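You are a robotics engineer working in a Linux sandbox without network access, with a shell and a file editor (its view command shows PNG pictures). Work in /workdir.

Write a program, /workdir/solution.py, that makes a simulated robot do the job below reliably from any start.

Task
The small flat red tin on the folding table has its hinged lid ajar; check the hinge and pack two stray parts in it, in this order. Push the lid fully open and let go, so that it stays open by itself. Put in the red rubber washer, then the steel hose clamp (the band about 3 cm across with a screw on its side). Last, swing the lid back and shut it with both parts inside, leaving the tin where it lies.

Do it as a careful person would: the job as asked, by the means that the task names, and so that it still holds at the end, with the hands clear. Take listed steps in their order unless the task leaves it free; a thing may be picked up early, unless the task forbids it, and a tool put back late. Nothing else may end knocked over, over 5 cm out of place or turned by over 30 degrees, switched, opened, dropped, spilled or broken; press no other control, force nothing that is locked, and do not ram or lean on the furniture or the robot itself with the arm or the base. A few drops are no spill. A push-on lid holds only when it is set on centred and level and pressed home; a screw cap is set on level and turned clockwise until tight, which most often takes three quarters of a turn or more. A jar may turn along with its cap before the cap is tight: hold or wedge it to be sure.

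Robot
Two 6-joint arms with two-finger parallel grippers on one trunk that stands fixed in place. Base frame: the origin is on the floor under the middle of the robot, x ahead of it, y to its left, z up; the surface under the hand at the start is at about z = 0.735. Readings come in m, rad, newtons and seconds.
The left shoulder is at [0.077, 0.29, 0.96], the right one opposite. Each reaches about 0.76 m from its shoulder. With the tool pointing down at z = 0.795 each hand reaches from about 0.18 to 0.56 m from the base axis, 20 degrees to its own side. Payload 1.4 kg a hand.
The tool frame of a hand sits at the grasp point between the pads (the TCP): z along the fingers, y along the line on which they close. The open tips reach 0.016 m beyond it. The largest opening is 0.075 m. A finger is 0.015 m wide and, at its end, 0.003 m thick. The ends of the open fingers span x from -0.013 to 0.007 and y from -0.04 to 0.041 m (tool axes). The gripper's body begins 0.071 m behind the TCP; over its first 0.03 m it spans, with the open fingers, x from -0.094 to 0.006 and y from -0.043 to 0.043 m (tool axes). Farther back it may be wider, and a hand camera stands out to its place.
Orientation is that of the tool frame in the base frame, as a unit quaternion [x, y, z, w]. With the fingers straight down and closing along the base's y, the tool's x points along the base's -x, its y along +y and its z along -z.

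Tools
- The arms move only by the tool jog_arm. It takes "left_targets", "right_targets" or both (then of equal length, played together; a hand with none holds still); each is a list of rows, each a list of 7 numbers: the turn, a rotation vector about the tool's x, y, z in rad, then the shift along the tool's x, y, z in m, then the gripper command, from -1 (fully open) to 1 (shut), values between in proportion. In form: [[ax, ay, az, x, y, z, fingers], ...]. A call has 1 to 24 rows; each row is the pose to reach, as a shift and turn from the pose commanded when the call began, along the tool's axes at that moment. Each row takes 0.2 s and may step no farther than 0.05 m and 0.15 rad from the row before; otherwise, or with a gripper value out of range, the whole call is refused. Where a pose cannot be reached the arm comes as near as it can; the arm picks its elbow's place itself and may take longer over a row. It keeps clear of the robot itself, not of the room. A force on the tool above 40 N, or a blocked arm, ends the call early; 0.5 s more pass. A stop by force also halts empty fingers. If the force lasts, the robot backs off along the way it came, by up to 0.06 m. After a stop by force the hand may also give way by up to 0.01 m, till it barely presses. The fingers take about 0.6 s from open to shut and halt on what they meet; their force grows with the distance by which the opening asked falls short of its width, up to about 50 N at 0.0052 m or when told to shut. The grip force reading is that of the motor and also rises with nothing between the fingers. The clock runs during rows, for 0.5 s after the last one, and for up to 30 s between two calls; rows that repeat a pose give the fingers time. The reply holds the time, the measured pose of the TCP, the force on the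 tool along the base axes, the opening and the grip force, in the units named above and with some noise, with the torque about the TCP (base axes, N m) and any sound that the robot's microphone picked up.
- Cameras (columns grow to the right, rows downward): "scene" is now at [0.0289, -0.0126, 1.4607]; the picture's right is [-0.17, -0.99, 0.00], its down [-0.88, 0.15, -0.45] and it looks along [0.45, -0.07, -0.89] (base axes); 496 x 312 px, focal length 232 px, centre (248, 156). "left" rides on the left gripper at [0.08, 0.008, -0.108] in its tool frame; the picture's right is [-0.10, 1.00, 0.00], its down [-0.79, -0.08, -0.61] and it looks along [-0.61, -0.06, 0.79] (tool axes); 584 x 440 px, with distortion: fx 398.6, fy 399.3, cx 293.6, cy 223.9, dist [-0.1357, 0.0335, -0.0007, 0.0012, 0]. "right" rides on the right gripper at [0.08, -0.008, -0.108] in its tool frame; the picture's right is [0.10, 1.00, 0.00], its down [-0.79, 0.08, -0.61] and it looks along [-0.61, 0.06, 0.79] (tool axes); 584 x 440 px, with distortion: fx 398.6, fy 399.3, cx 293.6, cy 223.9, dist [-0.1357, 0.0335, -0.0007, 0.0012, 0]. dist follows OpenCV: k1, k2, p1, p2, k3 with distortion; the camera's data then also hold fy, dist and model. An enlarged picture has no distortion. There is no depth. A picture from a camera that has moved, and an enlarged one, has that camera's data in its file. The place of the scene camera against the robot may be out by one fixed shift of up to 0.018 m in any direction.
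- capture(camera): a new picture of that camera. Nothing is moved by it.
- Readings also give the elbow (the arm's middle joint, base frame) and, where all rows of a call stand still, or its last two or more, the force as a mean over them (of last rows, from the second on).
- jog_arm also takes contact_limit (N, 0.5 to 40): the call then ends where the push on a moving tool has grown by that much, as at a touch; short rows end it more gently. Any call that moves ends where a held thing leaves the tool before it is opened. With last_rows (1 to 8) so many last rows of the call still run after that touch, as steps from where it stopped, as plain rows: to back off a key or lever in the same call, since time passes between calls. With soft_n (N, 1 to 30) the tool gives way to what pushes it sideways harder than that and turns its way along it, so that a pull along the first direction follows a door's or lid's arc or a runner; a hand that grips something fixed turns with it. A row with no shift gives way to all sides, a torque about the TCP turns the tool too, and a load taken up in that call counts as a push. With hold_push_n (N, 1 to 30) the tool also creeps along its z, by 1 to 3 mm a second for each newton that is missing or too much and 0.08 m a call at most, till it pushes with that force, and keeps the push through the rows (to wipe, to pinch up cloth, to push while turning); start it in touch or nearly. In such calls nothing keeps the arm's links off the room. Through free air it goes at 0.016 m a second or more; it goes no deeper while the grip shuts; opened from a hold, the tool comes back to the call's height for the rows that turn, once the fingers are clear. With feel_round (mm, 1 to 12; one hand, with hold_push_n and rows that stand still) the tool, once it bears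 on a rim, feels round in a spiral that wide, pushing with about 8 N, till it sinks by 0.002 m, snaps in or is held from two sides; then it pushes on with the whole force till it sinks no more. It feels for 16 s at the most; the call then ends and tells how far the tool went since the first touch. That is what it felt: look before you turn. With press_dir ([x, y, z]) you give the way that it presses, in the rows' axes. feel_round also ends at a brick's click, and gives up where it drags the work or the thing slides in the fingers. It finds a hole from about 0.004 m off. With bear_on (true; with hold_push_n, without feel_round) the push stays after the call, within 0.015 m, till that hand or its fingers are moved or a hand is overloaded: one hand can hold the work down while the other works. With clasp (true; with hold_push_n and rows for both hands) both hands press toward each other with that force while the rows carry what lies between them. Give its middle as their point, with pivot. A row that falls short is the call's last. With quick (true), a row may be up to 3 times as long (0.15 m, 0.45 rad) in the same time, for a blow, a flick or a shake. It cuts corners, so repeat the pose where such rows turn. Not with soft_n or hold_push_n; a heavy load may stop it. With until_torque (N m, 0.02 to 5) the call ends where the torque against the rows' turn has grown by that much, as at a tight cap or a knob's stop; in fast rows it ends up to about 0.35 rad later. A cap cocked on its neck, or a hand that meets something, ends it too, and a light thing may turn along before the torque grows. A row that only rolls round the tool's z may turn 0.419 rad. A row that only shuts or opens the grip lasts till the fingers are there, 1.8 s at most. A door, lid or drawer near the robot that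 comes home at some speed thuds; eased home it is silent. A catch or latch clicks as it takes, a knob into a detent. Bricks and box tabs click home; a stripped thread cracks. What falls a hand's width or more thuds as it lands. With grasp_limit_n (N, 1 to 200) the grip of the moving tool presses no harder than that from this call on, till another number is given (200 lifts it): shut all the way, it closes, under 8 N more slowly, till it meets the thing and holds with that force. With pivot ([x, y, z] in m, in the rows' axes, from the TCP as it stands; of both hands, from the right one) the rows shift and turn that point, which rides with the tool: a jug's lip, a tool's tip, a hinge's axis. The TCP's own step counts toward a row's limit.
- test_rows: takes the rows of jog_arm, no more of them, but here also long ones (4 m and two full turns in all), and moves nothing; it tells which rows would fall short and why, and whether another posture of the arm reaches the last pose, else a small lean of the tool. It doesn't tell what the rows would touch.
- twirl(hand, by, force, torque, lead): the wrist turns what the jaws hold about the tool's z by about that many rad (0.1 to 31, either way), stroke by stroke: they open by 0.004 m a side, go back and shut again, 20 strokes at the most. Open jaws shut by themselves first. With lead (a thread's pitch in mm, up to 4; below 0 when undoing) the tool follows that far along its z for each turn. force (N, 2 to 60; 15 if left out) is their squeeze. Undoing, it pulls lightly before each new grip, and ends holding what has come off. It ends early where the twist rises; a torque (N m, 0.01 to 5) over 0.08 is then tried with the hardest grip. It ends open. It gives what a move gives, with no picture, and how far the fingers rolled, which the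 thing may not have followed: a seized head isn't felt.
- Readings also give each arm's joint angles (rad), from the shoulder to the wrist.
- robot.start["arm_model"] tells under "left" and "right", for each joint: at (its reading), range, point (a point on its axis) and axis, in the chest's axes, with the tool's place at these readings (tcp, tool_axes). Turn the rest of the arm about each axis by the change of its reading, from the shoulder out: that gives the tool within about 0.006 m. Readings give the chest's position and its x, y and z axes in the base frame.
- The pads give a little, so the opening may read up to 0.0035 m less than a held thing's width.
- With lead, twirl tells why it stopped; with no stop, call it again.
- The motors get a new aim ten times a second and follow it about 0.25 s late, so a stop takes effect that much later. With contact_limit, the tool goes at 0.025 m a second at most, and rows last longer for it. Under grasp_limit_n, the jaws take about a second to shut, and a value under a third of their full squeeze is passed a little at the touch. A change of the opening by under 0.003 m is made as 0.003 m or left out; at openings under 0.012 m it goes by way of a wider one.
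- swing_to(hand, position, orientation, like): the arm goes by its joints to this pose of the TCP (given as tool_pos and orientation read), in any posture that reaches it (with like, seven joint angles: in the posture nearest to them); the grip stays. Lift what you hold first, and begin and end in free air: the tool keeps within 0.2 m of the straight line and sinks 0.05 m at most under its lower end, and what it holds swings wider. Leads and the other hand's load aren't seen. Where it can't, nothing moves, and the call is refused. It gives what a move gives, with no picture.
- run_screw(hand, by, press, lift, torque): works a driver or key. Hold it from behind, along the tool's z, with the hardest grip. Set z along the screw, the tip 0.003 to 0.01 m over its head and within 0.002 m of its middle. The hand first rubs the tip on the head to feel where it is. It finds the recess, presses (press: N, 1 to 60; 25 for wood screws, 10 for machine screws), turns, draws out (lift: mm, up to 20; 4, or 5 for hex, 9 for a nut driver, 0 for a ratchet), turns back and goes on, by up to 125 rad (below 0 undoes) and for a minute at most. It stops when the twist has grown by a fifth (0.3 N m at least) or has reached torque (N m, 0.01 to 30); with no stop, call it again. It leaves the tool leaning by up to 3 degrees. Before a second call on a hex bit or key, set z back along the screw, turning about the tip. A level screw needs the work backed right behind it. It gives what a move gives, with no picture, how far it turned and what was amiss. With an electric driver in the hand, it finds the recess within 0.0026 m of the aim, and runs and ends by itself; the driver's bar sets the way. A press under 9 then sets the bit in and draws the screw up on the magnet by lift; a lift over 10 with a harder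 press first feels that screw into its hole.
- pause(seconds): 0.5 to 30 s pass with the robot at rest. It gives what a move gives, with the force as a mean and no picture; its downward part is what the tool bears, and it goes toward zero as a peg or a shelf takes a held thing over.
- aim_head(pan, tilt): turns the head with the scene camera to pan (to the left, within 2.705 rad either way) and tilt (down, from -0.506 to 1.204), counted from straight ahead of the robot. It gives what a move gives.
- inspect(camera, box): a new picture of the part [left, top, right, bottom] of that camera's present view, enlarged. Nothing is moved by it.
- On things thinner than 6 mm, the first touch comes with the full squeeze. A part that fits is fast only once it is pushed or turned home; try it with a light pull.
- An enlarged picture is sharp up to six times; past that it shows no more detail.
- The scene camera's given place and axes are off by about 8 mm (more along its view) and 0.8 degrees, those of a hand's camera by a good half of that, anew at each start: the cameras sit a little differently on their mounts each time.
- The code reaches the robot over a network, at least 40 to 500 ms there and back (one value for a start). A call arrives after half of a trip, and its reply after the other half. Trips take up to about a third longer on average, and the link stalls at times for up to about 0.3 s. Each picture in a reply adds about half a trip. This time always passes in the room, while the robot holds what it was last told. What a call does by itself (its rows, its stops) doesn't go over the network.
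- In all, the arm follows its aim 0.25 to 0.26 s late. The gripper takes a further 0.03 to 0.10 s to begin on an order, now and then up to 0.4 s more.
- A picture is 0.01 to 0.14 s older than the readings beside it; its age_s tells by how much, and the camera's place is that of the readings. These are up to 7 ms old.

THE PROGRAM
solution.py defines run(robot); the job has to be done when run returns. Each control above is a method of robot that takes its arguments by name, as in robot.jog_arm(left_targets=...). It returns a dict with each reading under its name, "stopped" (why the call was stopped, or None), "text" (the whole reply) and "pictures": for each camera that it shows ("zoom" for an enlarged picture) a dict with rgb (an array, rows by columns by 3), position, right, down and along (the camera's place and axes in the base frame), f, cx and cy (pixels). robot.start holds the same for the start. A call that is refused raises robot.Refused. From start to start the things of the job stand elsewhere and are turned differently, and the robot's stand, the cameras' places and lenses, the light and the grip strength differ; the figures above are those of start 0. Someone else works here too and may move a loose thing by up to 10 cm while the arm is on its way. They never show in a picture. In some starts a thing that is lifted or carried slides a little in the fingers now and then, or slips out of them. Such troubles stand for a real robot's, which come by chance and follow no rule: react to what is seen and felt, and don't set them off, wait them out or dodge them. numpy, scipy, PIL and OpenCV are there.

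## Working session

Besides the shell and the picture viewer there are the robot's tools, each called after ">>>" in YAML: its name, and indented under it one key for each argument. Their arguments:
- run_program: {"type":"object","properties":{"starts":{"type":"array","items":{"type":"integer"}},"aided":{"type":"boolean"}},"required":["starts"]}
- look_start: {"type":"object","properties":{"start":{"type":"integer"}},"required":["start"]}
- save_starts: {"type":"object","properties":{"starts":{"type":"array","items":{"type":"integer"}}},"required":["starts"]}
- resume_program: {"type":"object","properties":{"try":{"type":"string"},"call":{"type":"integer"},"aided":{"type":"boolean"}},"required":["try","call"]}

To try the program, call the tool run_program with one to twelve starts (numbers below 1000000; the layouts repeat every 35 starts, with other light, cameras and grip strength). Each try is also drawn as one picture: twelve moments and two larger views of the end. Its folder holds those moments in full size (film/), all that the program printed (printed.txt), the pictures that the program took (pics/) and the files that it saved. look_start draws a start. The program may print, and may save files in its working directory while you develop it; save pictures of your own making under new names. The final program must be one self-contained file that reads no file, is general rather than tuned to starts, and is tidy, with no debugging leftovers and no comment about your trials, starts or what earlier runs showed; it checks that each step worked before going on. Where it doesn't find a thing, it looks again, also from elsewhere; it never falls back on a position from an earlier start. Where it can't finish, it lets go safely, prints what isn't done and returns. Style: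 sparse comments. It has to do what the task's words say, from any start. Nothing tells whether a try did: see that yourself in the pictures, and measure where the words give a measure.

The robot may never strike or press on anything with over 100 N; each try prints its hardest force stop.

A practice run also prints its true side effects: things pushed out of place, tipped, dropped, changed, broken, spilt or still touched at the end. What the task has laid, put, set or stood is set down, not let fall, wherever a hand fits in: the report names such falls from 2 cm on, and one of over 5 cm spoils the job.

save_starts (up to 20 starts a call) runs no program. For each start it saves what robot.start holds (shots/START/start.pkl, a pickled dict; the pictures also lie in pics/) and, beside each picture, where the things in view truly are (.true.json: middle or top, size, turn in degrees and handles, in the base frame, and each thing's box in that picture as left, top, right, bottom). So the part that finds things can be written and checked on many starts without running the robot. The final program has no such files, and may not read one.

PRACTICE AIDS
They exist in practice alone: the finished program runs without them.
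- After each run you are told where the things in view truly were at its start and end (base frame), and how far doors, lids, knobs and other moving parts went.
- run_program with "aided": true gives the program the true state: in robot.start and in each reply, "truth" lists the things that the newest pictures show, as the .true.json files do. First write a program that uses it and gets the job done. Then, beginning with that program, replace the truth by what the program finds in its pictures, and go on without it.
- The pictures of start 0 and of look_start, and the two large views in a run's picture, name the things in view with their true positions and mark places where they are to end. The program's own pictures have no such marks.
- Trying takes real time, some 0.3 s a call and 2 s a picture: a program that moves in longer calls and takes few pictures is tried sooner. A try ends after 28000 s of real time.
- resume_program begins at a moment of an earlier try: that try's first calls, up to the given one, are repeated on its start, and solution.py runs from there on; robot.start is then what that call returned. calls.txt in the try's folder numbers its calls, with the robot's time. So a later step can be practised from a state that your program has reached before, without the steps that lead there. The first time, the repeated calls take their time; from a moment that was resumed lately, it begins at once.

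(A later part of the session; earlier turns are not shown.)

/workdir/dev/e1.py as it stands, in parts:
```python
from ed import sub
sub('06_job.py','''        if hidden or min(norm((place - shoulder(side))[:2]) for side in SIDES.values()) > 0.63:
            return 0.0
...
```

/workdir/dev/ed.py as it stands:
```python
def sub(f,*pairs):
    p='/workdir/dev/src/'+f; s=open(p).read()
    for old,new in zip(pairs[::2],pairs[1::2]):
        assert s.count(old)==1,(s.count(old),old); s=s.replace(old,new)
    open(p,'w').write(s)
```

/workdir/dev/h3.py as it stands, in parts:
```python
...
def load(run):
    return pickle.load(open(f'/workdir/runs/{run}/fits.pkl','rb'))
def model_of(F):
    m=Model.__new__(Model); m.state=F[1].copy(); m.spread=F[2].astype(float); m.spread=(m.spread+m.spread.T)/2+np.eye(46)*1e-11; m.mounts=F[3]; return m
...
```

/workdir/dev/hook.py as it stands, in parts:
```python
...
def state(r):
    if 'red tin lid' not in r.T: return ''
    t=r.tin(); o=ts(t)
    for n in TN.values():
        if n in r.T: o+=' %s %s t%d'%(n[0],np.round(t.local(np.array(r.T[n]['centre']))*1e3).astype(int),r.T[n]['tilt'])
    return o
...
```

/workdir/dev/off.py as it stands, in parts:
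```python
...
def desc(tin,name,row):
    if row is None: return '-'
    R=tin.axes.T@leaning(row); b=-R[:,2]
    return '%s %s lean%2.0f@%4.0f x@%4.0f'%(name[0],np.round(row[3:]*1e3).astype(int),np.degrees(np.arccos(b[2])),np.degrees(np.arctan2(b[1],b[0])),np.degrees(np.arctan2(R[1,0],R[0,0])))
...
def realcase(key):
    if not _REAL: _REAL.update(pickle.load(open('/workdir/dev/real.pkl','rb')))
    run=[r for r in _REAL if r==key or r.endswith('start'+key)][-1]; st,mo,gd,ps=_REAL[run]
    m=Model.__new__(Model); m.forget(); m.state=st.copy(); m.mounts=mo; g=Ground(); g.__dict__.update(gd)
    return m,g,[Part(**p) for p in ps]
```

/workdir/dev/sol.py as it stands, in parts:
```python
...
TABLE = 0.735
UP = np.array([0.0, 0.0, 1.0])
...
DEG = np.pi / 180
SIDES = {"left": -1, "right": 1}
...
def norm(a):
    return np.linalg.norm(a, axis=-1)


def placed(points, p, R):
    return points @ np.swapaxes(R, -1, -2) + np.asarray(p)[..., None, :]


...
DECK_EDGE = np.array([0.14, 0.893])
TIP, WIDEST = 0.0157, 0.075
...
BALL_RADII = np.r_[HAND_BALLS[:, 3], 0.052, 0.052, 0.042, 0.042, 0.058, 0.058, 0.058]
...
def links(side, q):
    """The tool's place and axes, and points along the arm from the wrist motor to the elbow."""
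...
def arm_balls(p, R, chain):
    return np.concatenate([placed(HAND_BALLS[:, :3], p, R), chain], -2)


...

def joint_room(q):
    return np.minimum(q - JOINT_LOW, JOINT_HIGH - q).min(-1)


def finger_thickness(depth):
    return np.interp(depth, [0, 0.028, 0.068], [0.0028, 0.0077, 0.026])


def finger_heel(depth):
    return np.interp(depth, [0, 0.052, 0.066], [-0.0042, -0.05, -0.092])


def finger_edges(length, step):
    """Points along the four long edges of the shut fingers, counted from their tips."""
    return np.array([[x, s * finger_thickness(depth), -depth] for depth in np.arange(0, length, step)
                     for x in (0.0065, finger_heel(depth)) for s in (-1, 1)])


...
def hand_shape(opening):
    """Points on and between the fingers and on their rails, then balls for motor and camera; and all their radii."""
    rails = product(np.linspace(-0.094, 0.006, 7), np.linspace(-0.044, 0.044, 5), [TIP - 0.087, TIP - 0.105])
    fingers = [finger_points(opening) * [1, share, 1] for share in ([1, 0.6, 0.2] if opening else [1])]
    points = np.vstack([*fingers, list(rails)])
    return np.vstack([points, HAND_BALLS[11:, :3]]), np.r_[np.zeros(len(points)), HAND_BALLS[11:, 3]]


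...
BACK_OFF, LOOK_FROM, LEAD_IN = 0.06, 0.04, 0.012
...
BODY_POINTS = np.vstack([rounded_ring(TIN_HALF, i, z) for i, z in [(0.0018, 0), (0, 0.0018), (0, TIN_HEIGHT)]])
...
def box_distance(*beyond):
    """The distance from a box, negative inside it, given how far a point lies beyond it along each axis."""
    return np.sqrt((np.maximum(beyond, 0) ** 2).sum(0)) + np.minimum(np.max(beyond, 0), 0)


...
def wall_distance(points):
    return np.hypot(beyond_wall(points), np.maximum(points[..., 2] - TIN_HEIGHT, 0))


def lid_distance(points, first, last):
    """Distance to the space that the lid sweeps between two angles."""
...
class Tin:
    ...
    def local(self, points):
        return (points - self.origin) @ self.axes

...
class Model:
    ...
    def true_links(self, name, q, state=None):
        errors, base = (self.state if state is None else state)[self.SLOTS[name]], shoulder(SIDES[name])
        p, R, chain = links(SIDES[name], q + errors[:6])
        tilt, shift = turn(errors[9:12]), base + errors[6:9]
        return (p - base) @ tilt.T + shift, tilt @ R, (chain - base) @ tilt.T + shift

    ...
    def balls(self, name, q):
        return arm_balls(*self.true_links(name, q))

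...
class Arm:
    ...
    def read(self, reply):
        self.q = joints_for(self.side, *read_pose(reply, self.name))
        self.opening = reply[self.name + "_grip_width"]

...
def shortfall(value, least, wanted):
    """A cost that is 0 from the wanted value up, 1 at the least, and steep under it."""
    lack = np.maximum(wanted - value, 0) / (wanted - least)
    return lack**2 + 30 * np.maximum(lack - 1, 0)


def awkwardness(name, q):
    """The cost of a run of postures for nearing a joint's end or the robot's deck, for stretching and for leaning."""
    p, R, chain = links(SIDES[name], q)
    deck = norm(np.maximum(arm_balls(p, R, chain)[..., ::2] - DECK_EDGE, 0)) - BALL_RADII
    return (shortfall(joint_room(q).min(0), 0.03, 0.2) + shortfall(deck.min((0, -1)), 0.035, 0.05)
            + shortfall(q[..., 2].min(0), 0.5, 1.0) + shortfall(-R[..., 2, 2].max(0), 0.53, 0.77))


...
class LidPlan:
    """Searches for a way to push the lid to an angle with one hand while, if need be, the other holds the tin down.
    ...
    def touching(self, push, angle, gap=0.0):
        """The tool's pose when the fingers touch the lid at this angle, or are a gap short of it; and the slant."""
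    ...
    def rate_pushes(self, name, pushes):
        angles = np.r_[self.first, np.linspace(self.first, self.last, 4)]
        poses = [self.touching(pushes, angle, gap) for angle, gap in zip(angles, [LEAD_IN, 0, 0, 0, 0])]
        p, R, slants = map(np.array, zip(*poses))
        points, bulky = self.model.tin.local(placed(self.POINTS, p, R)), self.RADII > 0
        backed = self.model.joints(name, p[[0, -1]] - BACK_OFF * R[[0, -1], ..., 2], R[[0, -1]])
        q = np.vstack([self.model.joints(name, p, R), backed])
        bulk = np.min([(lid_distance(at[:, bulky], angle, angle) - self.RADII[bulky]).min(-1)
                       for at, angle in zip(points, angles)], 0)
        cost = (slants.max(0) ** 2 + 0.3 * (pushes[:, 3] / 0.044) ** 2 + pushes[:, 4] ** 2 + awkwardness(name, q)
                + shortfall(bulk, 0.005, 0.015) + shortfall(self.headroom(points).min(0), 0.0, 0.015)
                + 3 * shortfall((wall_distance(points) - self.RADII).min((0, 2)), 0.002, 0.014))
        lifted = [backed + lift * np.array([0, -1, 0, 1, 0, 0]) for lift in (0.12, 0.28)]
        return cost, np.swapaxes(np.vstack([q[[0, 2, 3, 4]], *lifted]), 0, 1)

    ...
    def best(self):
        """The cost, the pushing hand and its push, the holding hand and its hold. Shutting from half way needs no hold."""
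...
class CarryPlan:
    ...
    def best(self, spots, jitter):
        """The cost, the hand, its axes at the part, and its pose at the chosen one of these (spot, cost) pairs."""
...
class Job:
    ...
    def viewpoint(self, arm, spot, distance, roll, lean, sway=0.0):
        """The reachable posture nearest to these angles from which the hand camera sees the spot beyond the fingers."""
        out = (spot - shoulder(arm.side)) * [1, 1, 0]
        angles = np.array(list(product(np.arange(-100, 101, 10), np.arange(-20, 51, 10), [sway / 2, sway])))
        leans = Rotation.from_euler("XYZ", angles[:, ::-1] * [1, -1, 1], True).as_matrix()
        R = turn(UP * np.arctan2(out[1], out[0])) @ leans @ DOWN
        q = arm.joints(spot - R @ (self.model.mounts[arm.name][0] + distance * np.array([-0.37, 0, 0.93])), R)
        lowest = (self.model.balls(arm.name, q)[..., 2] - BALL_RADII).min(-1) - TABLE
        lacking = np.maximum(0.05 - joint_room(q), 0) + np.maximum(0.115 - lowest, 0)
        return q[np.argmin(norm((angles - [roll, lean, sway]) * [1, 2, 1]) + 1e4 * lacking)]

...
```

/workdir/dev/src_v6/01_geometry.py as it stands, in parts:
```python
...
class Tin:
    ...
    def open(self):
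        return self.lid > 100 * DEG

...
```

>>> resume_program:
  try: "034_start168"
  call: 27

```text
start 168: the program ran to its end; ended at 61 s after 2 calls; force stops 0; side effects: none; picture: runs/035_start168/film.png
truly, at the start (base frame, m): red tin lid middle [0.374, 0.038, 0.781], turned to 44.7 degrees (shut 0.0, open 130.0); hose clamp tin middle [0.362, 0.038, 0.744], turned -90.0 degrees; hose clamp middle [0.327, 0.145, 0.739], turned 91.0 degrees; rubber eraser block middle [0.415, -0.166, 0.747], turned -10.0 degrees; square key middle [0.436, -0.184, 0.742], turned -101.0 degrees; flapper chain middle [0.515, 0.088, 0.738], turned -90.0 degrees; dark nut middle [0.448, -0.183, 0.741], turned 0.0 degrees; brass slug middle [0.464, -0.185, 0.741], turned 0.0 degrees; carpenter pencil middle [0.479, -0.175, 0.741], turned -18.0 degrees; bagged supply tube middle [0.596, 0.259, 0.745], turned -2.0 degrees; toilet flapper middle [0.588, 0.09, 0.754], turned -23.0 degrees; green cap middle [0.424, -0.319, 0.744], turned 0.0 degrees; pocket screwdriver middle [0.483, -0.307, 0.744], turned -4.0 degrees; large roller wheel middle [0.603, 0.044, 0.747], turned to 0.7 degrees (shut 0.0, open 360.0); steel ferrule middle [0.495, -0.296, 0.742], turned 0.0 degrees; amber screwdriver middle [0.549, -0.154, 0.751], turned -179.0 degrees
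truly, at the end (base frame, m): red tin lid middle [0.374, 0.038, 0.781], turned to 44.7 degrees (shut 0.0, open 130.0); new washer middle [0.471, 0.085, 0.738], turned -65.0 degrees; hose clamp tin middle [0.362, 0.038, 0.744], turned -90.0 degrees; hose clamp middle [0.327, 0.145, 0.739], turned 91.0 degrees; rubber eraser block middle [0.415, -0.166, 0.747], turned -10.0 degrees; carpenter pencil middle [0.479, -0.175, 0.741], turned -18.0 degrees; flapper chain middle [0.515, 0.088, 0.738], turned -90.0 degrees; green cap middle [0.424, -0.319, 0.744], turned 0.0 degrees; toilet flapper middle [0.588, 0.09, 0.754], turned -23.0 degrees; large roller wheel middle [0.603, 0.044, 0.747], turned to 0.7 degrees (shut 0.0, open 360.0); pocket screwdriver middle [0.483, -0.307, 0.744], turned -4.0 degrees; midget wrench pouch middle [0.605, -0.075, 0.738], turned -1.0 degrees; amber screwdriver middle [0.549, -0.154, 0.751], turned -179.0 degrees; bagged supply tube middle [0.596, 0.259, 0.745], turned -2.0 degrees; thin wrench middle [0.605, -0.179, 0.745], turned -4.0 degrees; half-inch wrench middle [0.608, -0.167, 0.741], turned 0.0 degrees
truly, parts that move: red tin lid turns from 0 (shut) to 130 (open) degrees: 44.7 at the start, 44.7 to 44.7 on the way, 44.7 at the end; large roller wheel turns from 0 (shut) to 360 (open) degrees: 0.7 at the start, 0.7 to 0.7 on the way, 0.7 at the end
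time_s: 57.6
left_tool_pos: [0.3063, 0.3394, 1.0194]
left_orientation: [-0.075, 0.996, -0.003, 0.045]
left_force: [-2.5, -0.8, -1.3]
left_torque: [-0.02, -0.03, -0.01]
left_grip_width: 0.075
left_gripper_force: 0.1
left_joint angles: [-0.166, 0.01, 0.0, 1.648, 1.396, 1.557, -0.016]
left_elbow: [0.082, 0.3039, 1.224]
right_tool_pos: [0.226, 0.0139, 0.8824]
right_orientation: [-0.456, 0.829, -0.059, 0.32]
right_force: [1.3, 5.3, -0.3]
right_torque: [-0.04, 0.08, 0.05]
right_grip_width: 0.075
right_gripper_force: 0.1
right_joint angles: [1.307, 0.209, 0.0, 2.079, 0.449, 2.11, 0.188]
right_elbow: [0.08, -0.2281, 1.218]
right joints allow a turn about the tool's z of: [1.92, -1.571]
chest position: [-0.0, 0.0, 0.9599]
chest axes: [[1.0, 0.0, 0.0], [0.0, 1.0, 0.0], [0.0, 0.0, 1.0]]
head pan, tilt: [0.099, 1.049]
[1.309, 0.211, 0.0, 2.079, 0.449, 2.11, 0.194] [1.7, 3.0, -0.6] [-0.06, 0.04, 0.03]
[1.309, 0.211, 0.0, 2.079, 0.449, 2.11, 0.194] [0.9, 3.5, -0.2] [-0.05, 0.07, 0.02]
```

```bash
cd /workdir/dev; cat > t30.py <<'E'
import pickle,sys,glob
from sol import *
np.set_printoptions(precision=2,suppress=True,linewidth=220)
rows=[]
for d in sorted(glob.glob('/workdir/runs/03[2-9]_*')+glob.glob('/workdir/runs/04*')):
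    r=d.split('/')[-1]
    try: M=pickle.load(open(d+'/moves.pkl','rb'))
    except Exception: continue
    for m in M:
        if m['who'][-1]!='travel': continue
        q=m['path'][-1]
        def deck(q):
            b=arm_balls(*links(SIDES[m['name']],q)); return norm(np.maximum(b[...,::2]-DECK_EDGE,0))-BALL_RADII
        rows.append((np.abs(m['q']-q).max(),deck(q).min(),deck(m['q']).min(),deck(m['path']).min(),r,m['call'],m['name'],m['who'][-2],q,deck(q).argmin()))
for x in sorted(rows,key=lambda x:x[1])[:25]: print('%.3f deck aim %.3f got %.3f path %.3f'%x[:4],*x[4:])
print()
for x in sorted(rows,key=lambda x:x[3])[:12]: print('%.3f deck aim %.3f got %.3f path %.3f'%x[:4],*x[4:])
E
python t30.py
```

```text
0.010 deck aim -0.004 got -0.004 path -0.004 034_start179 27 right calibrate [1.2  0.08 2.28 0.41 2.14 0.41] 16
0.121 deck aim -0.003 got 0.016 path -0.003 034_start168 27 right calibrate [1.3  0.24 2.11 0.33 2.15 0.17] 16
0.007 deck aim -0.003 got -0.002 path -0.003 033_start164 27 right calibrate [1.16 0.14 2.24 0.41 2.12 0.28] 16
0.077 deck aim -0.003 got 0.011 path -0.003 033_start168 27 right calibrate [1.3  0.24 2.11 0.33 2.15 0.17] 16
0.097 deck aim -0.002 got 0.011 path -0.002 034_start168 81 right calibrate [1.3  0.24 2.11 0.33 2.15 0.17] 16
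0.010 deck aim -0.002 got -0.000 path -0.002 032_start153 27 right calibrate [1.23 0.1  2.27 0.39 2.21 0.31] 16
0.103 deck aim -0.002 got 0.013 path -0.002 034_start168 54 right calibrate [1.3  0.24 2.11 0.33 2.15 0.17] 16
0.018 deck aim 0.002 got 0.000 path 0.002 032_start159 27 right calibrate [1.18 0.15 2.19 0.41 2.13 0.29] 16
0.010 deck aim 0.002 got 0.003 path 0.002 034_start178 27 right calibrate [1.12 0.03 2.34 0.44 2.16 0.3 ] 16
0.008 deck aim 0.004 got 0.006 path 0.004 034_start181 27 right calibrate [1.06 0.05 2.3  0.43 2.2  0.3 ] 16
0.008 deck aim 0.005 got 0.004 path 0.005 033_start166 27 right calibrate [ 1.02 -0.01  2.39  0.51  2.19  0.33] 16
0.011 deck aim 0.006 got 0.008 path 0.006 033_start161 27 right calibrate [1.2  0.2  2.13 0.39 2.15 0.19] 16
0.010 deck aim 0.006 got 0.006 path 0.006 033_start163 27 right calibrate [1.07 0.14 2.23 0.39 2.19 0.25] 16
0.006 deck aim 0.007 got 0.008 path 0.007 032_start154 27 right calibrate [1.11 0.15 2.2  0.41 2.19 0.24] 16
0.013 deck aim 0.008 got 0.010 path 0.008 032_start160 27 right calibrate [1.13 0.13 2.24 0.44 2.13 0.17] 16
0.026 deck aim 0.008 got 0.007 path 0.008 032_start150 27 right calibrate [1.31 0.01 2.33 0.49 2.17 0.35] 16
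0.008 deck aim 0.008 got 0.008 path 0.008 034_start176 27 right calibrate [1.23 0.28 2.06 0.46 2.11 0.14] 16
0.009 deck aim 0.009 got 0.008 path 0.009 032_start152 27 right calibrate [0.93 0.08 2.29 0.41 2.15 0.31] 16
0.011 deck aim 0.009 got 0.010 path 0.009 033_start162 27 right calibrate [1.09 0.17 2.18 0.4  2.12 0.21] 16
0.012 deck aim 0.010 got 0.012 path 0.010 033_start165 27 right calibrate [1.11 0.2  2.15 0.42 2.15 0.2 ] 16
0.014 deck aim 0.011 got 0.013 path 0.011 034_start173 27 right calibrate [0.99 0.11 2.24 0.39 2.09 0.28] 16
0.014 deck aim 0.013 got 0.014 path 0.013 033_start167 27 right calibrate [1.11 0.25 2.1  0.38 2.17 0.19] 16
0.010 deck aim 0.013 got 0.014 path 0.013 034_start167 27 right calibrate [1.11 0.25 2.1  0.38 2.17 0.2 ] 16
0.008 deck aim 0.014 got 0.014 path 0.014 033_start169 27 right calibrate [1.03 0.17 2.19 0.45 2.14 0.21] 16
0.009 deck aim 0.015 got 0.012 path 0.015 034_start180 27 right calibrate [0.9  0.1  2.27 0.44 2.15 0.28] 16

0.010 deck aim -0.004 got -0.004 path -0.004 034_start179 27 right calibrate [1.2  0.08 2.28 0.41 2.14 0.41] 16
0.121 deck aim -0.003 got 0.016 path -0.003 034_start168 27 right calibrate [1.3  0.24 2.11 0.33 2.15 0.17] 16
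0.007 deck aim -0.003 got -0.002 path -0.003 033_start164 27 right calibrate [1.16 0.14 2.24 0.41 2.12 0.28] 16
0.077 deck aim -0.003 got 0.011 path -0.003 033_start168 27 right calibrate [1.3  0.24 2.11 0.33 2.15 0.17] 16
0.097 deck aim -0.002 got 0.011 path -0.002 034_start168 81 right calibrate [1.3  0.24 2.11 0.33 2.15 0.17] 16
0.010 deck aim -0.002 got -0.000 path -0.002 032_start153 27 right calibrate [1.23 0.1  2.27 0.39 2.21 0.31] 16
0.103 deck aim -0.002 got 0.013 path -0.002 034_start168 54 right calibrate [1.3  0.24 2.11 0.33 2.15 0.17] 16
0.018 deck aim 0.002 got 0.000 path 0.002 032_start159 27 right calibrate [1.18 0.15 2.19 0.41 2.13 0.29] 16
0.010 deck aim 0.002 got 0.003 path 0.002 034_start178 27 right calibrate [1.12 0.03 2.34 0.44 2.16 0.3 ] 16
0.008 deck aim 0.004 got 0.006 path 0.004 034_start181 27 right calibrate [1.06 0.05 2.3  0.43 2.2  0.3 ] 16
0.008 deck aim 0.005 got 0.004 path 0.005 033_start166 27 right calibrate [ 1.02 -0.01  2.39  0.51  2.19  0.33] 16
0.011 deck aim 0.006 got 0.008 path 0.006 033_start161 27 right calibrate [1.2  0.2  2.13 0.39 2.15 0.19] 16
```

```bash
cd /workdir/dev; python - <<'E'
from ed import sub
sub('01_geometry.py','''def joint_room(q):''','''def deck_gap(balls):
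    return (norm(np.maximum(balls[..., ::2] - DECK_EDGE, 0)) - BALL_RADII).min(-1)


def joint_room(q):''',
'''def finger_edges(length, step):''','''def finger_distance(points):
    """Distance to the shut fingers, for points in the tool's frame."""
    x, y, depth = points[..., 0], points[..., 1], TIP - points[..., 2]
    return box_distance(np.maximum(x - 0.0065, 0.75 * (finger_heel(depth) - x)), np.abs(y) - finger_thickness(depth), -depth)


def finger_edges(length, step):''')
sub('05_plan.py','''    deck = norm(np.maximum(arm_balls(p, R, chain)[..., ::2] - DECK_EDGE, 0)) - BALL_RADII
    return (shortfall(joint_room(q).min(0), 0.03, 0.2) + shortfall(deck.min((0, -1)), 0.035, 0.05)
''','''    return (shortfall(joint_room(q).min(0), 0.03, 0.2) + shortfall(deck_gap(arm_balls(p, R, chain)).min(0), 0.035, 0.05)
''',
'''        angles = np.r_[self.first, np.linspace(self.first, self.last, 4)]
        poses = [self.touching(pushes, angle, gap) for angle, gap in zip(angles, [LEAD_IN, 0, 0, 0, 0])]
        p, R, slants = map(np.array, zip(*poses))
''','''        angles, gaps = np.r_[self.first, np.linspace(self.first, self.last, 4)], [LEAD_IN, 0, 0, 0, 0]
        p, R, slants = map(np.array, zip(*[self.touching(pushes, angle, gap) for angle, gap in zip(angles, gaps)]))
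        corners = np.array([replace(self.model.tin, lid=angle).corners()[len(BODY_POINTS):] for angle in angles])
        passing = (finger_distance((corners[:, None] - p[:, :, None]) @ R).min(-1).T - 0.6 * np.array(gaps)).min(-1)
''',
'''                + 3 * shortfall((wall_distance(points) - self.RADII).min((0, 2)), 0.002, 0.014))''',
'''                + 3 * shortfall((wall_distance(points) - self.RADII).min((0, 2)), 0.002, 0.014)
                + 2 * shortfall(passing, 0.0, 0.005))''')
sub('06_job.py','''        lowest = (self.model.balls(arm.name, q)[..., 2] - BALL_RADII).min(-1) - TABLE
        lacking = np.maximum(0.05 - joint_room(q), 0) + np.maximum(0.115 - lowest, 0)
''','''        balls = self.model.balls(arm.name, q)
        lowest = (balls[..., 2] - BALL_RADII).min(-1) - TABLE
        lacking = np.maximum([0.05 - joint_room(q), 0.115 - lowest, 0.03 - deck_gap(balls)], 0).sum(0)
''')
E
python build.py hook.py
cat > t28.py <<'E'
import numpy; numpy.set_printoptions(linewidth=250,precision=1,suppress=True)
import pickle,sys,glob,re
from sol import *
from h3 import load,model_of
DENSE=np.vstack([finger_edges(0.07,0.001)+TIP*UP,hand_shape(0.0)[0][hand_shape(0.0)[1]==0]])
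for d in sorted(sum([glob.glob('/workdir/runs/'+a+'*') for a in sys.argv[1:]],[])):
    r=d.split('/')[-1]
    try: M=pickle.load(open(d+'/moves.pkl','rb')); F=load(r)
    except Exception: continue
    log=open(d+'/log.txt').read().split('\n'); k=0; plans=[]
    for l in log:
        if l.startswith('   fit'): k+=1
        if l.startswith('lidplan'): plans.append((k,l))
    goes=[m for m in M if m['who'][-3:]==['push_lid','go_in','glide']]
    out=[]
    for m,(k,l) in zip(goes,plans):
        if '->0' in l: continue
        mod=model_of(F[min(k+2,len(F)-1)])
        mod.state[45]=model_of(F[k]).state[45]
        tin=mod.tin
        def clear(q,P=DENSE):
            p,R=mod.true_links(m['name'],q)[:2]; return lid_distance(tin.local(placed(P,p,R)),tin.lid,tin.lid).min()*1e3
        Q=np.vstack([np.linspace(a,b,5) for a,b in zip(np.vstack([m['path'][:-1]]),m['path'][1:])])
        p,R=mod.true_links(m['name'],m['path'][-1])[:2]
        out.append('%s: path %.1f tip %.1f corner %.1f'%(l.split()[1],clear(Q),clear(Q,DENSE[:4]),finger_distance((tin.corners()[60:]-p)@R).min()*1e3))
    print(r,' | '.join(out),flush=True)
E
python t28.py 032 033 034
```

```text
032_start140 44->130: path 7.3 tip 27.0 corner 35.3 | 130->55: path 12.0 tip 12.1 corner 43.6
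032_start148 44->130: path 10.1 tip 14.3 corner 16.8 | 130->55: path 12.0 tip 12.8 corner 26.8
032_start150 45->130: path 8.5 tip 15.7 corner 34.3 | 130->55: path 11.7 tip 14.1 corner 30.8
032_start152 45->130: path 9.1 tip 14.0 corner 10.4 | 130->55: path 11.8 tip 13.9 corner 20.4
032_start153 44->130: path 8.5 tip 10.4 corner 34.9 | 130->55: path 11.9 tip 14.0 corner 18.1
032_start154 45->130: path 0.4 tip 5.8 corner 2.1 | 130->55: path 11.9 tip 12.6 corner 23.6
032_start155 45->130: path 9.8 tip 14.0 corner 12.2 | 130->55: path 11.9 tip 13.3 corner 23.3
032_start156 44->130: path 8.5 tip 11.3 corner 38.9 | 130->55: path 11.9 tip 12.8 corner 26.9
032_start157 45->130: path 9.3 tip 12.9 corner 41.3 | 130->55: path 11.9 tip 13.0 corner 38.6
032_start158 44->130: path 8.9 tip 16.4 corner 27.8 | 128->55: path 8.1 tip 8.1 corner 11.0
032_start159 44->130: path 11.5 tip 13.0 corner 39.9 | 130->55: path 11.6 tip 14.7 corner 12.3
032_start160 44->130: path 10.6 tip 14.0 corner 26.3 | 130->55: path 11.8 tip 13.6 corner 29.5
033_start161 44->130: path 11.3 tip 12.9 corner 31.2 | 129->55: path 11.7 tip 14.0 corner 20.6
033_start162 45->130: path 10.7 tip 13.1 corner 45.7 | 130->55: path 11.9 tip 12.8 corner 29.8
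033_start163 45->130: path 9.3 tip 10.5 corner 12.7 | 130->55: path 11.7 tip 14.2 corner 12.5
033_start164 44->130: path 7.9 tip 14.4 corner 9.8 | 130->55: path 11.9 tip 13.1 corner 27.6
033_start165 45->130: path 11.7 tip 13.4 corner 41.6 | 130->55: path 11.5 tip 13.8 corner 22.9
033_start166 45->130: path 9.1 tip 14.8 corner 10.6 | 130->55: path 11.7 tip 11.7 corner 36.8
033_start167 44->130: path -0.6 tip 4.4 corner 1.0 | 129->55: path 11.8 tip 14.3 corner 43.2 | 52->130: path 9.7 tip 13.1 corner 18.5 | 129->55: path 11.9 tip 13.4 corner 46.2
033_start168 44->130: path 9.2 tip 16.2 corner 25.2 | 129->55: path 10.2 tip 11.4 corner 19.1 | 53->130: path 5.7 tip 17.1 corner 8.2 | 129->55: path 9.5 tip 13.3 corner 11.8
033_start169 44->130: path 8.5 tip 14.3 corner 29.4 | 130->55: path 11.9 tip 13.2 corner 31.1
033_start170 44->130: path 9.7 tip 15.3 corner 32.6 | 130->55: path 11.8 tip 14.3 corner 21.4
033_start171 45->130: path -1.6 tip 3.0 corner -0.5 | 129->55: path 11.5 tip 14.0 corner 25.0
033_start172 44->130: path 2.8 tip 2.9 corner 3.9 | 130->55: path 11.8 tip 13.3 corner 20.0
034_start167 44->130: path 9.5 tip 9.5 corner 15.6 | 129->55: path 11.8 tip 14.0 corner 46.9
034_start168 44->130: path 9.4 tip 15.1 corner 27.1 | 128->55: path 9.5 tip 14.0 corner 11.7
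034_start171 45->130: path 9.9 tip 11.9 corner 44.6 | 130->55: path 11.5 tip 13.9 corner 35.9
034_start173 44->130: path 8.0 tip 12.3 corner 9.6 | 130->55: path 11.9 tip 13.4 corner 22.5
034_start174 45->130: path 10.5 tip 13.5 corner 24.8 | 130->55: path 11.7 tip 14.0 corner 28.5
034_start175 44->130: path 11.7 tip 17.1 corner 29.8 | 129->55: path 11.9 tip 13.8 corner 42.8
034_start176 44->130: path -1.0 tip -0.1 corner 1.6
034_start177 45->130: path 8.7 tip 14.2 corner 11.9 | 130->55: path 11.7 tip 15.1 corner 25.4
034_start178 44->130: path 8.4 tip 17.1 corner 10.6 | 130->55: path 11.8 tip 13.0 corner 27.3
034_start179 44->130: path 10.2 tip 11.0 corner 25.9 | 130->55: path 11.7 tip 15.2 corner 45.0
034_start180 44->130: path 8.7 tip 14.0 corner 11.5 | 130->55: path 11.7 tip 14.2 corner 19.2
034_start181 45->130: path 8.9 tip 13.5 corner 33.7 | 130->55: path 11.9 tip 13.5 corner 40.2
```

```bash
cd /workdir/dev; cat > t31.py <<'E'
from off import *
import os
DENSE=np.vstack([finger_edges(0.07,0.001)+TIP*UP])
keys=sorted(pickle.load(open('real.pkl','rb')))
lay={}
for k in keys: lay[int(k.split('start')[1])%35]=k
keys=[lay[k] for k in sorted(lay)]
if len(sys.argv)>2: keys=[lay[int(a)] for a in sys.argv[2:]]
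else: keys=keys[int(sys.argv[1])::2]
for key in keys:
    m,g,ps=realcase(key); out=[]
    for first,last in ((None,130),(130,55)):
        if first: m.state[45]=first*DEG
        P=LidPlan(m,g,[],last*DEG,np.random.default_rng(int(os.environ.get('S',0)))); t=time.time(); c,pn,pu,hn,h=P.best()
        p,R,_=P.touching(pu,P.first,LEAD_IN); tin=m.tin
        way=p-np.linspace(0,0.06,40)[:,None]*R[:,2]; D=lid_distance(tin.local(placed(DENSE,way,R)),tin.lid,tin.lid)*1e3
        out.append('c%.1f %s path %.1f tip %.1f corner %.1f %.0fs'%(c,desc(tin,pn,pu),D.min(),D[:,:4].min(),finger_distance((tin.corners()[60:]-p)@R).min()*1e3,time.time()-t))
    print(int(key.split('start')[1])%35,' | '.join(out),flush=True)
E
export OMP_NUM_THREADS=1 OPENBLAS_NUM_THREADS=1; (timeout 560 python t31.py 0 > o1.txt 2>&1 &  timeout 560 python t31.py 1 > o2.txt 2>&1; wait); sort -n o1.txt o2.txt
```

```text
0 c4.9 r [9 0] lean47@ -86 x@-178 path 11.7 tip 14.0 corner 20.7 55s | c1.2 l [-27  72] lean35@  79 x@ -95 path 11.9 tip 12.1 corner 25.3 17s
1 c2.9 r [29  0] lean24@ -73 x@ 130 path 9.8 tip 12.8 corner 20.6 19s | c0.1 l [-2 13] lean35@  89 x@-112 path 11.8 tip 12.7 corner 46.5 18s
2 c3.8 r [ 3 12] lean37@ -63 x@-174 path 9.5 tip 14.5 corner 11.9 19s | c1.7 l [-26   6] lean42@  78 x@ 175 path 11.7 tip 14.3 corner 25.5 19s
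3 c9.0 r [12  0] lean41@ -64 x@-166 path 8.8 tip 18.6 corner 10.7 55s | c3.1 l [-28   7] lean41@  51 x@ -98 path 11.9 tip 12.4 corner 27.9 18s
4 c2.0 r [-6  0] lean35@ -26 x@  73 path 9.5 tip 11.7 corner 24.4 19s | c0.1 r [-4  0] lean40@  62 x@ -31 path 11.6 tip 14.5 corner 44.6 17s
5 c3.7 r [-1 26] lean30@ -59 x@-177 path 9.0 tip 14.3 corner 11.8 18s | c1.6 l [-33   0] lean41@  81 x@-180 path 11.7 tip 14.3 corner 19.5 18s
6 c3.9 r [-5  0] lean24@ -49 x@ 139 path 8.6 tip 13.5 corner 33.6 18s | c2.3 l [-21   0] lean42@ 123 x@-136 path 11.7 tip 14.2 corner 25.2 18s
7 c2.1 r [-3 96] lean34@ -31 x@  29 path 8.4 tip 15.6 corner 33.9 19s | c0.2 r [10 13] lean43@  54 x@ -43 path 11.6 tip 14.2 corner 32.8 20s
8 c3.3 r [-7  0] lean15@ -78 x@ 135 path 8.0 tip 12.7 corner 42.1 18s | c1.3 l [-28  36] lean41@  55 x@-103 path 11.9 tip 12.5 corner 27.8 18s
9 c2.3 r [-6  0] lean18@ -66 x@ 126 path 8.6 tip 12.5 corner 44.1 18s | c0.2 l [-15   4] lean40@  99 x@-129 path 11.8 tip 13.3 corner 33.0 19s
10 c2.2 r [ -3 283] lean27@ -17 x@  49 path 9.3 tip 14.0 corner 35.5 19s | c0.1 r [-10   4] lean40@  78 x@ -18 path 11.7 tip 14.5 corner 33.6 20s
11 c2.4 l [8 0] lean36@-153 x@ 110 path 9.4 tip 11.9 corner 26.5 21s | c0.2 l [8 1] lean39@ 106 x@ -63 path 11.9 tip 12.9 corner 43.2 21s
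12 c4.0 r [-2 25] lean32@ -57 x@-177 path 9.2 tip 14.5 corner 11.5 19s | c1.8 l [-31  16] lean43@  80 x@ 175 path 11.8 tip 14.0 corner 21.1 18s
13 c3.1 r [14  2] lean21@ -57 x@ 115 path 9.3 tip 12.0 corner 26.0 20s | c0.7 l [-18   0] lean39@ 107 x@-140 path 11.7 tip 13.9 corner 31.1 20s
14 c2.2 l [8 0] lean41@-131 x@  27 path 10.8 tip 14.1 corner 29.2 22s | c1.3 r [ 16 144] lean41@  89 x@  -1 path 11.9 tip 12.8 corner 32.6 21s
15 c3.9 r [4 0] lean36@ -65 x@-175 path 10.0 tip 14.4 corner 12.6 20s | c1.6 l [-32   0] lean39@  77 x@ 178 path 11.6 tip 14.3 corner 20.4 18s
16 c2.6 r [-14   0] lean19@ -60 x@ 122 path 9.0 tip 12.3 corner 38.3 20s | c0.1 l [-8  8] lean40@ 103 x@-131 path 11.9 tip 13.5 corner 38.9 21s
17 c2.4 r [-9  0] lean20@ -86 x@ 137 path 9.5 tip 13.5 corner 40.6 18s | c0.7 l [-17   4] lean45@  57 x@-110 path 11.9 tip 12.8 corner 36.5 18s
18 c1.8 r [-2  0] lean46@ -40 x@  20 path 9.2 tip 16.0 corner 28.2 20s | c0.9 l [-2 16] lean46@ 176 x@ -96 path 9.3 tip 10.4 corner 13.5 18s
19 c2.3 l [ 2 44] lean37@-111 x@  42 path 11.4 tip 13.8 corner 42.5 20s | c0.1 r [-1  0] lean39@  80 x@  -4 path 11.6 tip 14.6 corner 33.5 19s
20 c2.6 l [-8  3] lean31@-120 x@  44 path 10.5 tip 13.5 corner 30.3 20s | c1.1 r [19  0] lean44@  74 x@  -6 path 11.7 tip 13.8 corner 26.9 21s
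24 c7.2 r [12  7] lean52@ -66 x@-161 path 10.1 tip 17.9 corner 12.1 61s | c2.7 l [-28   5] lean45@ 114 x@-132 path 12.0 tip 12.9 corner 22.2 23s
25 c2.3 l [ 6 27] lean38@-103 x@  71 path 11.7 tip 12.7 corner 44.7 21s | c0.2 r [13 41] lean40@  77 x@ -10 path 11.7 tip 14.4 corner 33.6 20s
27 c2.3 l [ -2 429] lean38@-176 x@  90 path 10.8 tip 10.8 corner 12.3 22s | c0.1 l [-3 18] lean38@  98 x@ -84 path 12.0 tip 12.2 corner 44.7 21s
```

```bash
cd /workdir/dev; python - <<'E'
import pickle
keys=sorted(pickle.load(open('real.pkl','rb'))); print(sorted({int(k.split('start')[1])%35 for k in keys}))
E
cat o1.txt | tail -2 | cut -c1-100; cat mkreal.py
```

```text
[0, 1, 2, 3, 4, 5, 6, 7, 8, 9, 10, 11, 12, 13, 14, 15, 16, 17, 18, 19, 20, 24, 25, 26, 27, 29, 30]
25 c2.3 l [ 6 27] lean38@-103 x@  71 path 11.7 tip 12.7 corner 44.7 21s | c0.2 r [13 41] lean40@  77
27 c2.3 l [ -2 429] lean38@-176 x@  90 path 10.8 tip 10.8 corner 12.3 22s | c0.1 l [-3 18] lean38@  
from real import *
import os
D={}
for run in sorted(os.listdir('/workdir/runs')):
    if run[:3] in ('022','023','024','025'):
        try:
            m,g,ps=real(run); g.colours=None; g.levels=[(h,f.astype(np.float32)) for h,f in g.levels]; g.clutter=g.clutter.astype(np.float32); g.bare=g.bare.astype(np.float32)
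            m.state[45]=45*DEG; D[run]=(m.state,m.mounts,g.__dict__,[p.__dict__ for p in ps])
        except Exception as e: print(run,repr(e))
pickle.dump(D,open('real.pkl','wb')); print(len(D))
```

```bash
cd /workdir/dev; sed -i "s/('022','023','024','025')/('032','033','034')/" mkreal.py; cp real.pkl real_old.pkl; export OMP_NUM_THREADS=1 OPENBLAS_NUM_THREADS=1; python mkreal.py; python - <<'E'
import pickle
a=pickle.load(open('real_old.pkl','rb')); a.update(pickle.load(open('real.pkl','rb'))); pickle.dump(a,open('real.pkl','wb'))
print(sorted({int(k.split('start')[1])%35 for k in a}))
E
(timeout 450 python t31.py 0 21 22 23 26 28 29 1 > o1.txt 2>&1 &  timeout 450 python t31.py 1 30 31 32 33 34 14 27 > o2.txt 2>&1; wait); sort -n o1.txt o2.txt
```

```text
36
[0, 1, 2, 3, 4, 5, 6, 7, 8, 9, 10, 11, 12, 13, 14, 15, 16, 17, 18, 19, 20, 21, 22, 23, 24, 25, 26, 27, 28, 29, 30, 31, 32, 33, 34]
1 c2.9 r [11  6] lean23@ -66 x@ 128 path 9.8 tip 13.1 corner 32.0 19s | c0.1 l [-10  12] lean36@  88 x@-113 path 11.8 tip 12.8 corner 39.2 19s
14 c2.2 l [-5  0] lean37@-128 x@  26 path 10.6 tip 14.1 corner 25.2 19s | c1.4 r [  9 100] lean42@  89 x@  -0 path 11.9 tip 13.0 corner 37.6 18s
21 c2.2 l [ 2 14] lean41@-132 x@  77 path 11.4 tip 12.3 corner 28.5 21s | c0.5 r [-4 12] lean41@  62 x@ -28 path 11.6 tip 14.6 corner 43.5 21s
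22 c2.3 l [ 8 28] lean30@-108 x@  48 path 10.9 tip 13.4 corner 43.3 21s | c0.4 r [17  4] lean40@  79 x@  -4 path 11.6 tip 14.4 corner 29.4 21s
23 c2.2 l [3 0] lean41@-130 x@  37 path 11.2 tip 14.2 corner 30.6 22s | c0.4 r [-22  60] lean39@  82 x@  -5 path 11.8 tip 14.3 corner 19.8 20s
26 c7.8 r [ 11 112] lean44@ -63 x@-162 path 9.4 tip 19.3 corner 11.5 58s | c2.2 l [-21   4] lean41@  55 x@-106 path 11.8 tip 12.7 corner 33.9 18s
27 c2.3 l [  5 427] lean39@-176 x@  92 path 10.9 tip 11.1 corner 14.2 19s | c0.1 l [-1  0] lean37@  97 x@ -84 path 11.9 tip 12.2 corner 46.5 19s
28 c2.3 r [ 1 74] lean38@ -42 x@  10 path 9.3 tip 14.7 corner 28.5 19s | c0.5 l [1 0] lean39@ 154 x@ -15 path 9.0 tip 14.0 corner 13.9 19s
29 c2.5 r [5 0] lean20@ -69 x@ 146 path 8.8 tip 13.6 corner 32.3 19s | c0.1 l [ 5 25] lean40@  81 x@-122 path 11.9 tip 13.1 corner 44.5 19s
30 c2.3 r [14  6] lean43@-135 x@ 167 path 9.6 tip 14.9 corner 32.8 21s | c0.2 l [ 10 107] lean39@  82 x@-179 path 11.8 tip 13.7 corner 22.3 21s
31 c3.0 l [ 1 58] lean14@ -96 x@ 103 path 9.8 tip 11.0 corner 45.5 21s | c0.4 r [-7  3] lean38@ 113 x@ -21 path 11.6 tip 14.2 corner 32.1 20s
32 c2.3 l [ 7 50] lean37@-110 x@  54 path 11.5 tip 13.3 corner 45.4 19s | c1.2 r [ 0 42] lean44@  90 x@   0 path 11.9 tip 13.0 corner 31.3 20s
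33 c4.2 r [  2 109] lean32@ -59 x@-179 path 10.6 tip 14.3 corner 13.6 62s | c1.6 l [-32   0] lean40@  78 x@ 178 path 11.6 tip 14.4 corner 20.7 17s
34 c2.1 l [1 2] lean41@-132 x@  23 path 10.8 tip 14.2 corner 24.7 18s | c0.7 r [-9  1] lean42@  76 x@  -5 path 11.6 tip 14.2 corner 30.2 19s
```

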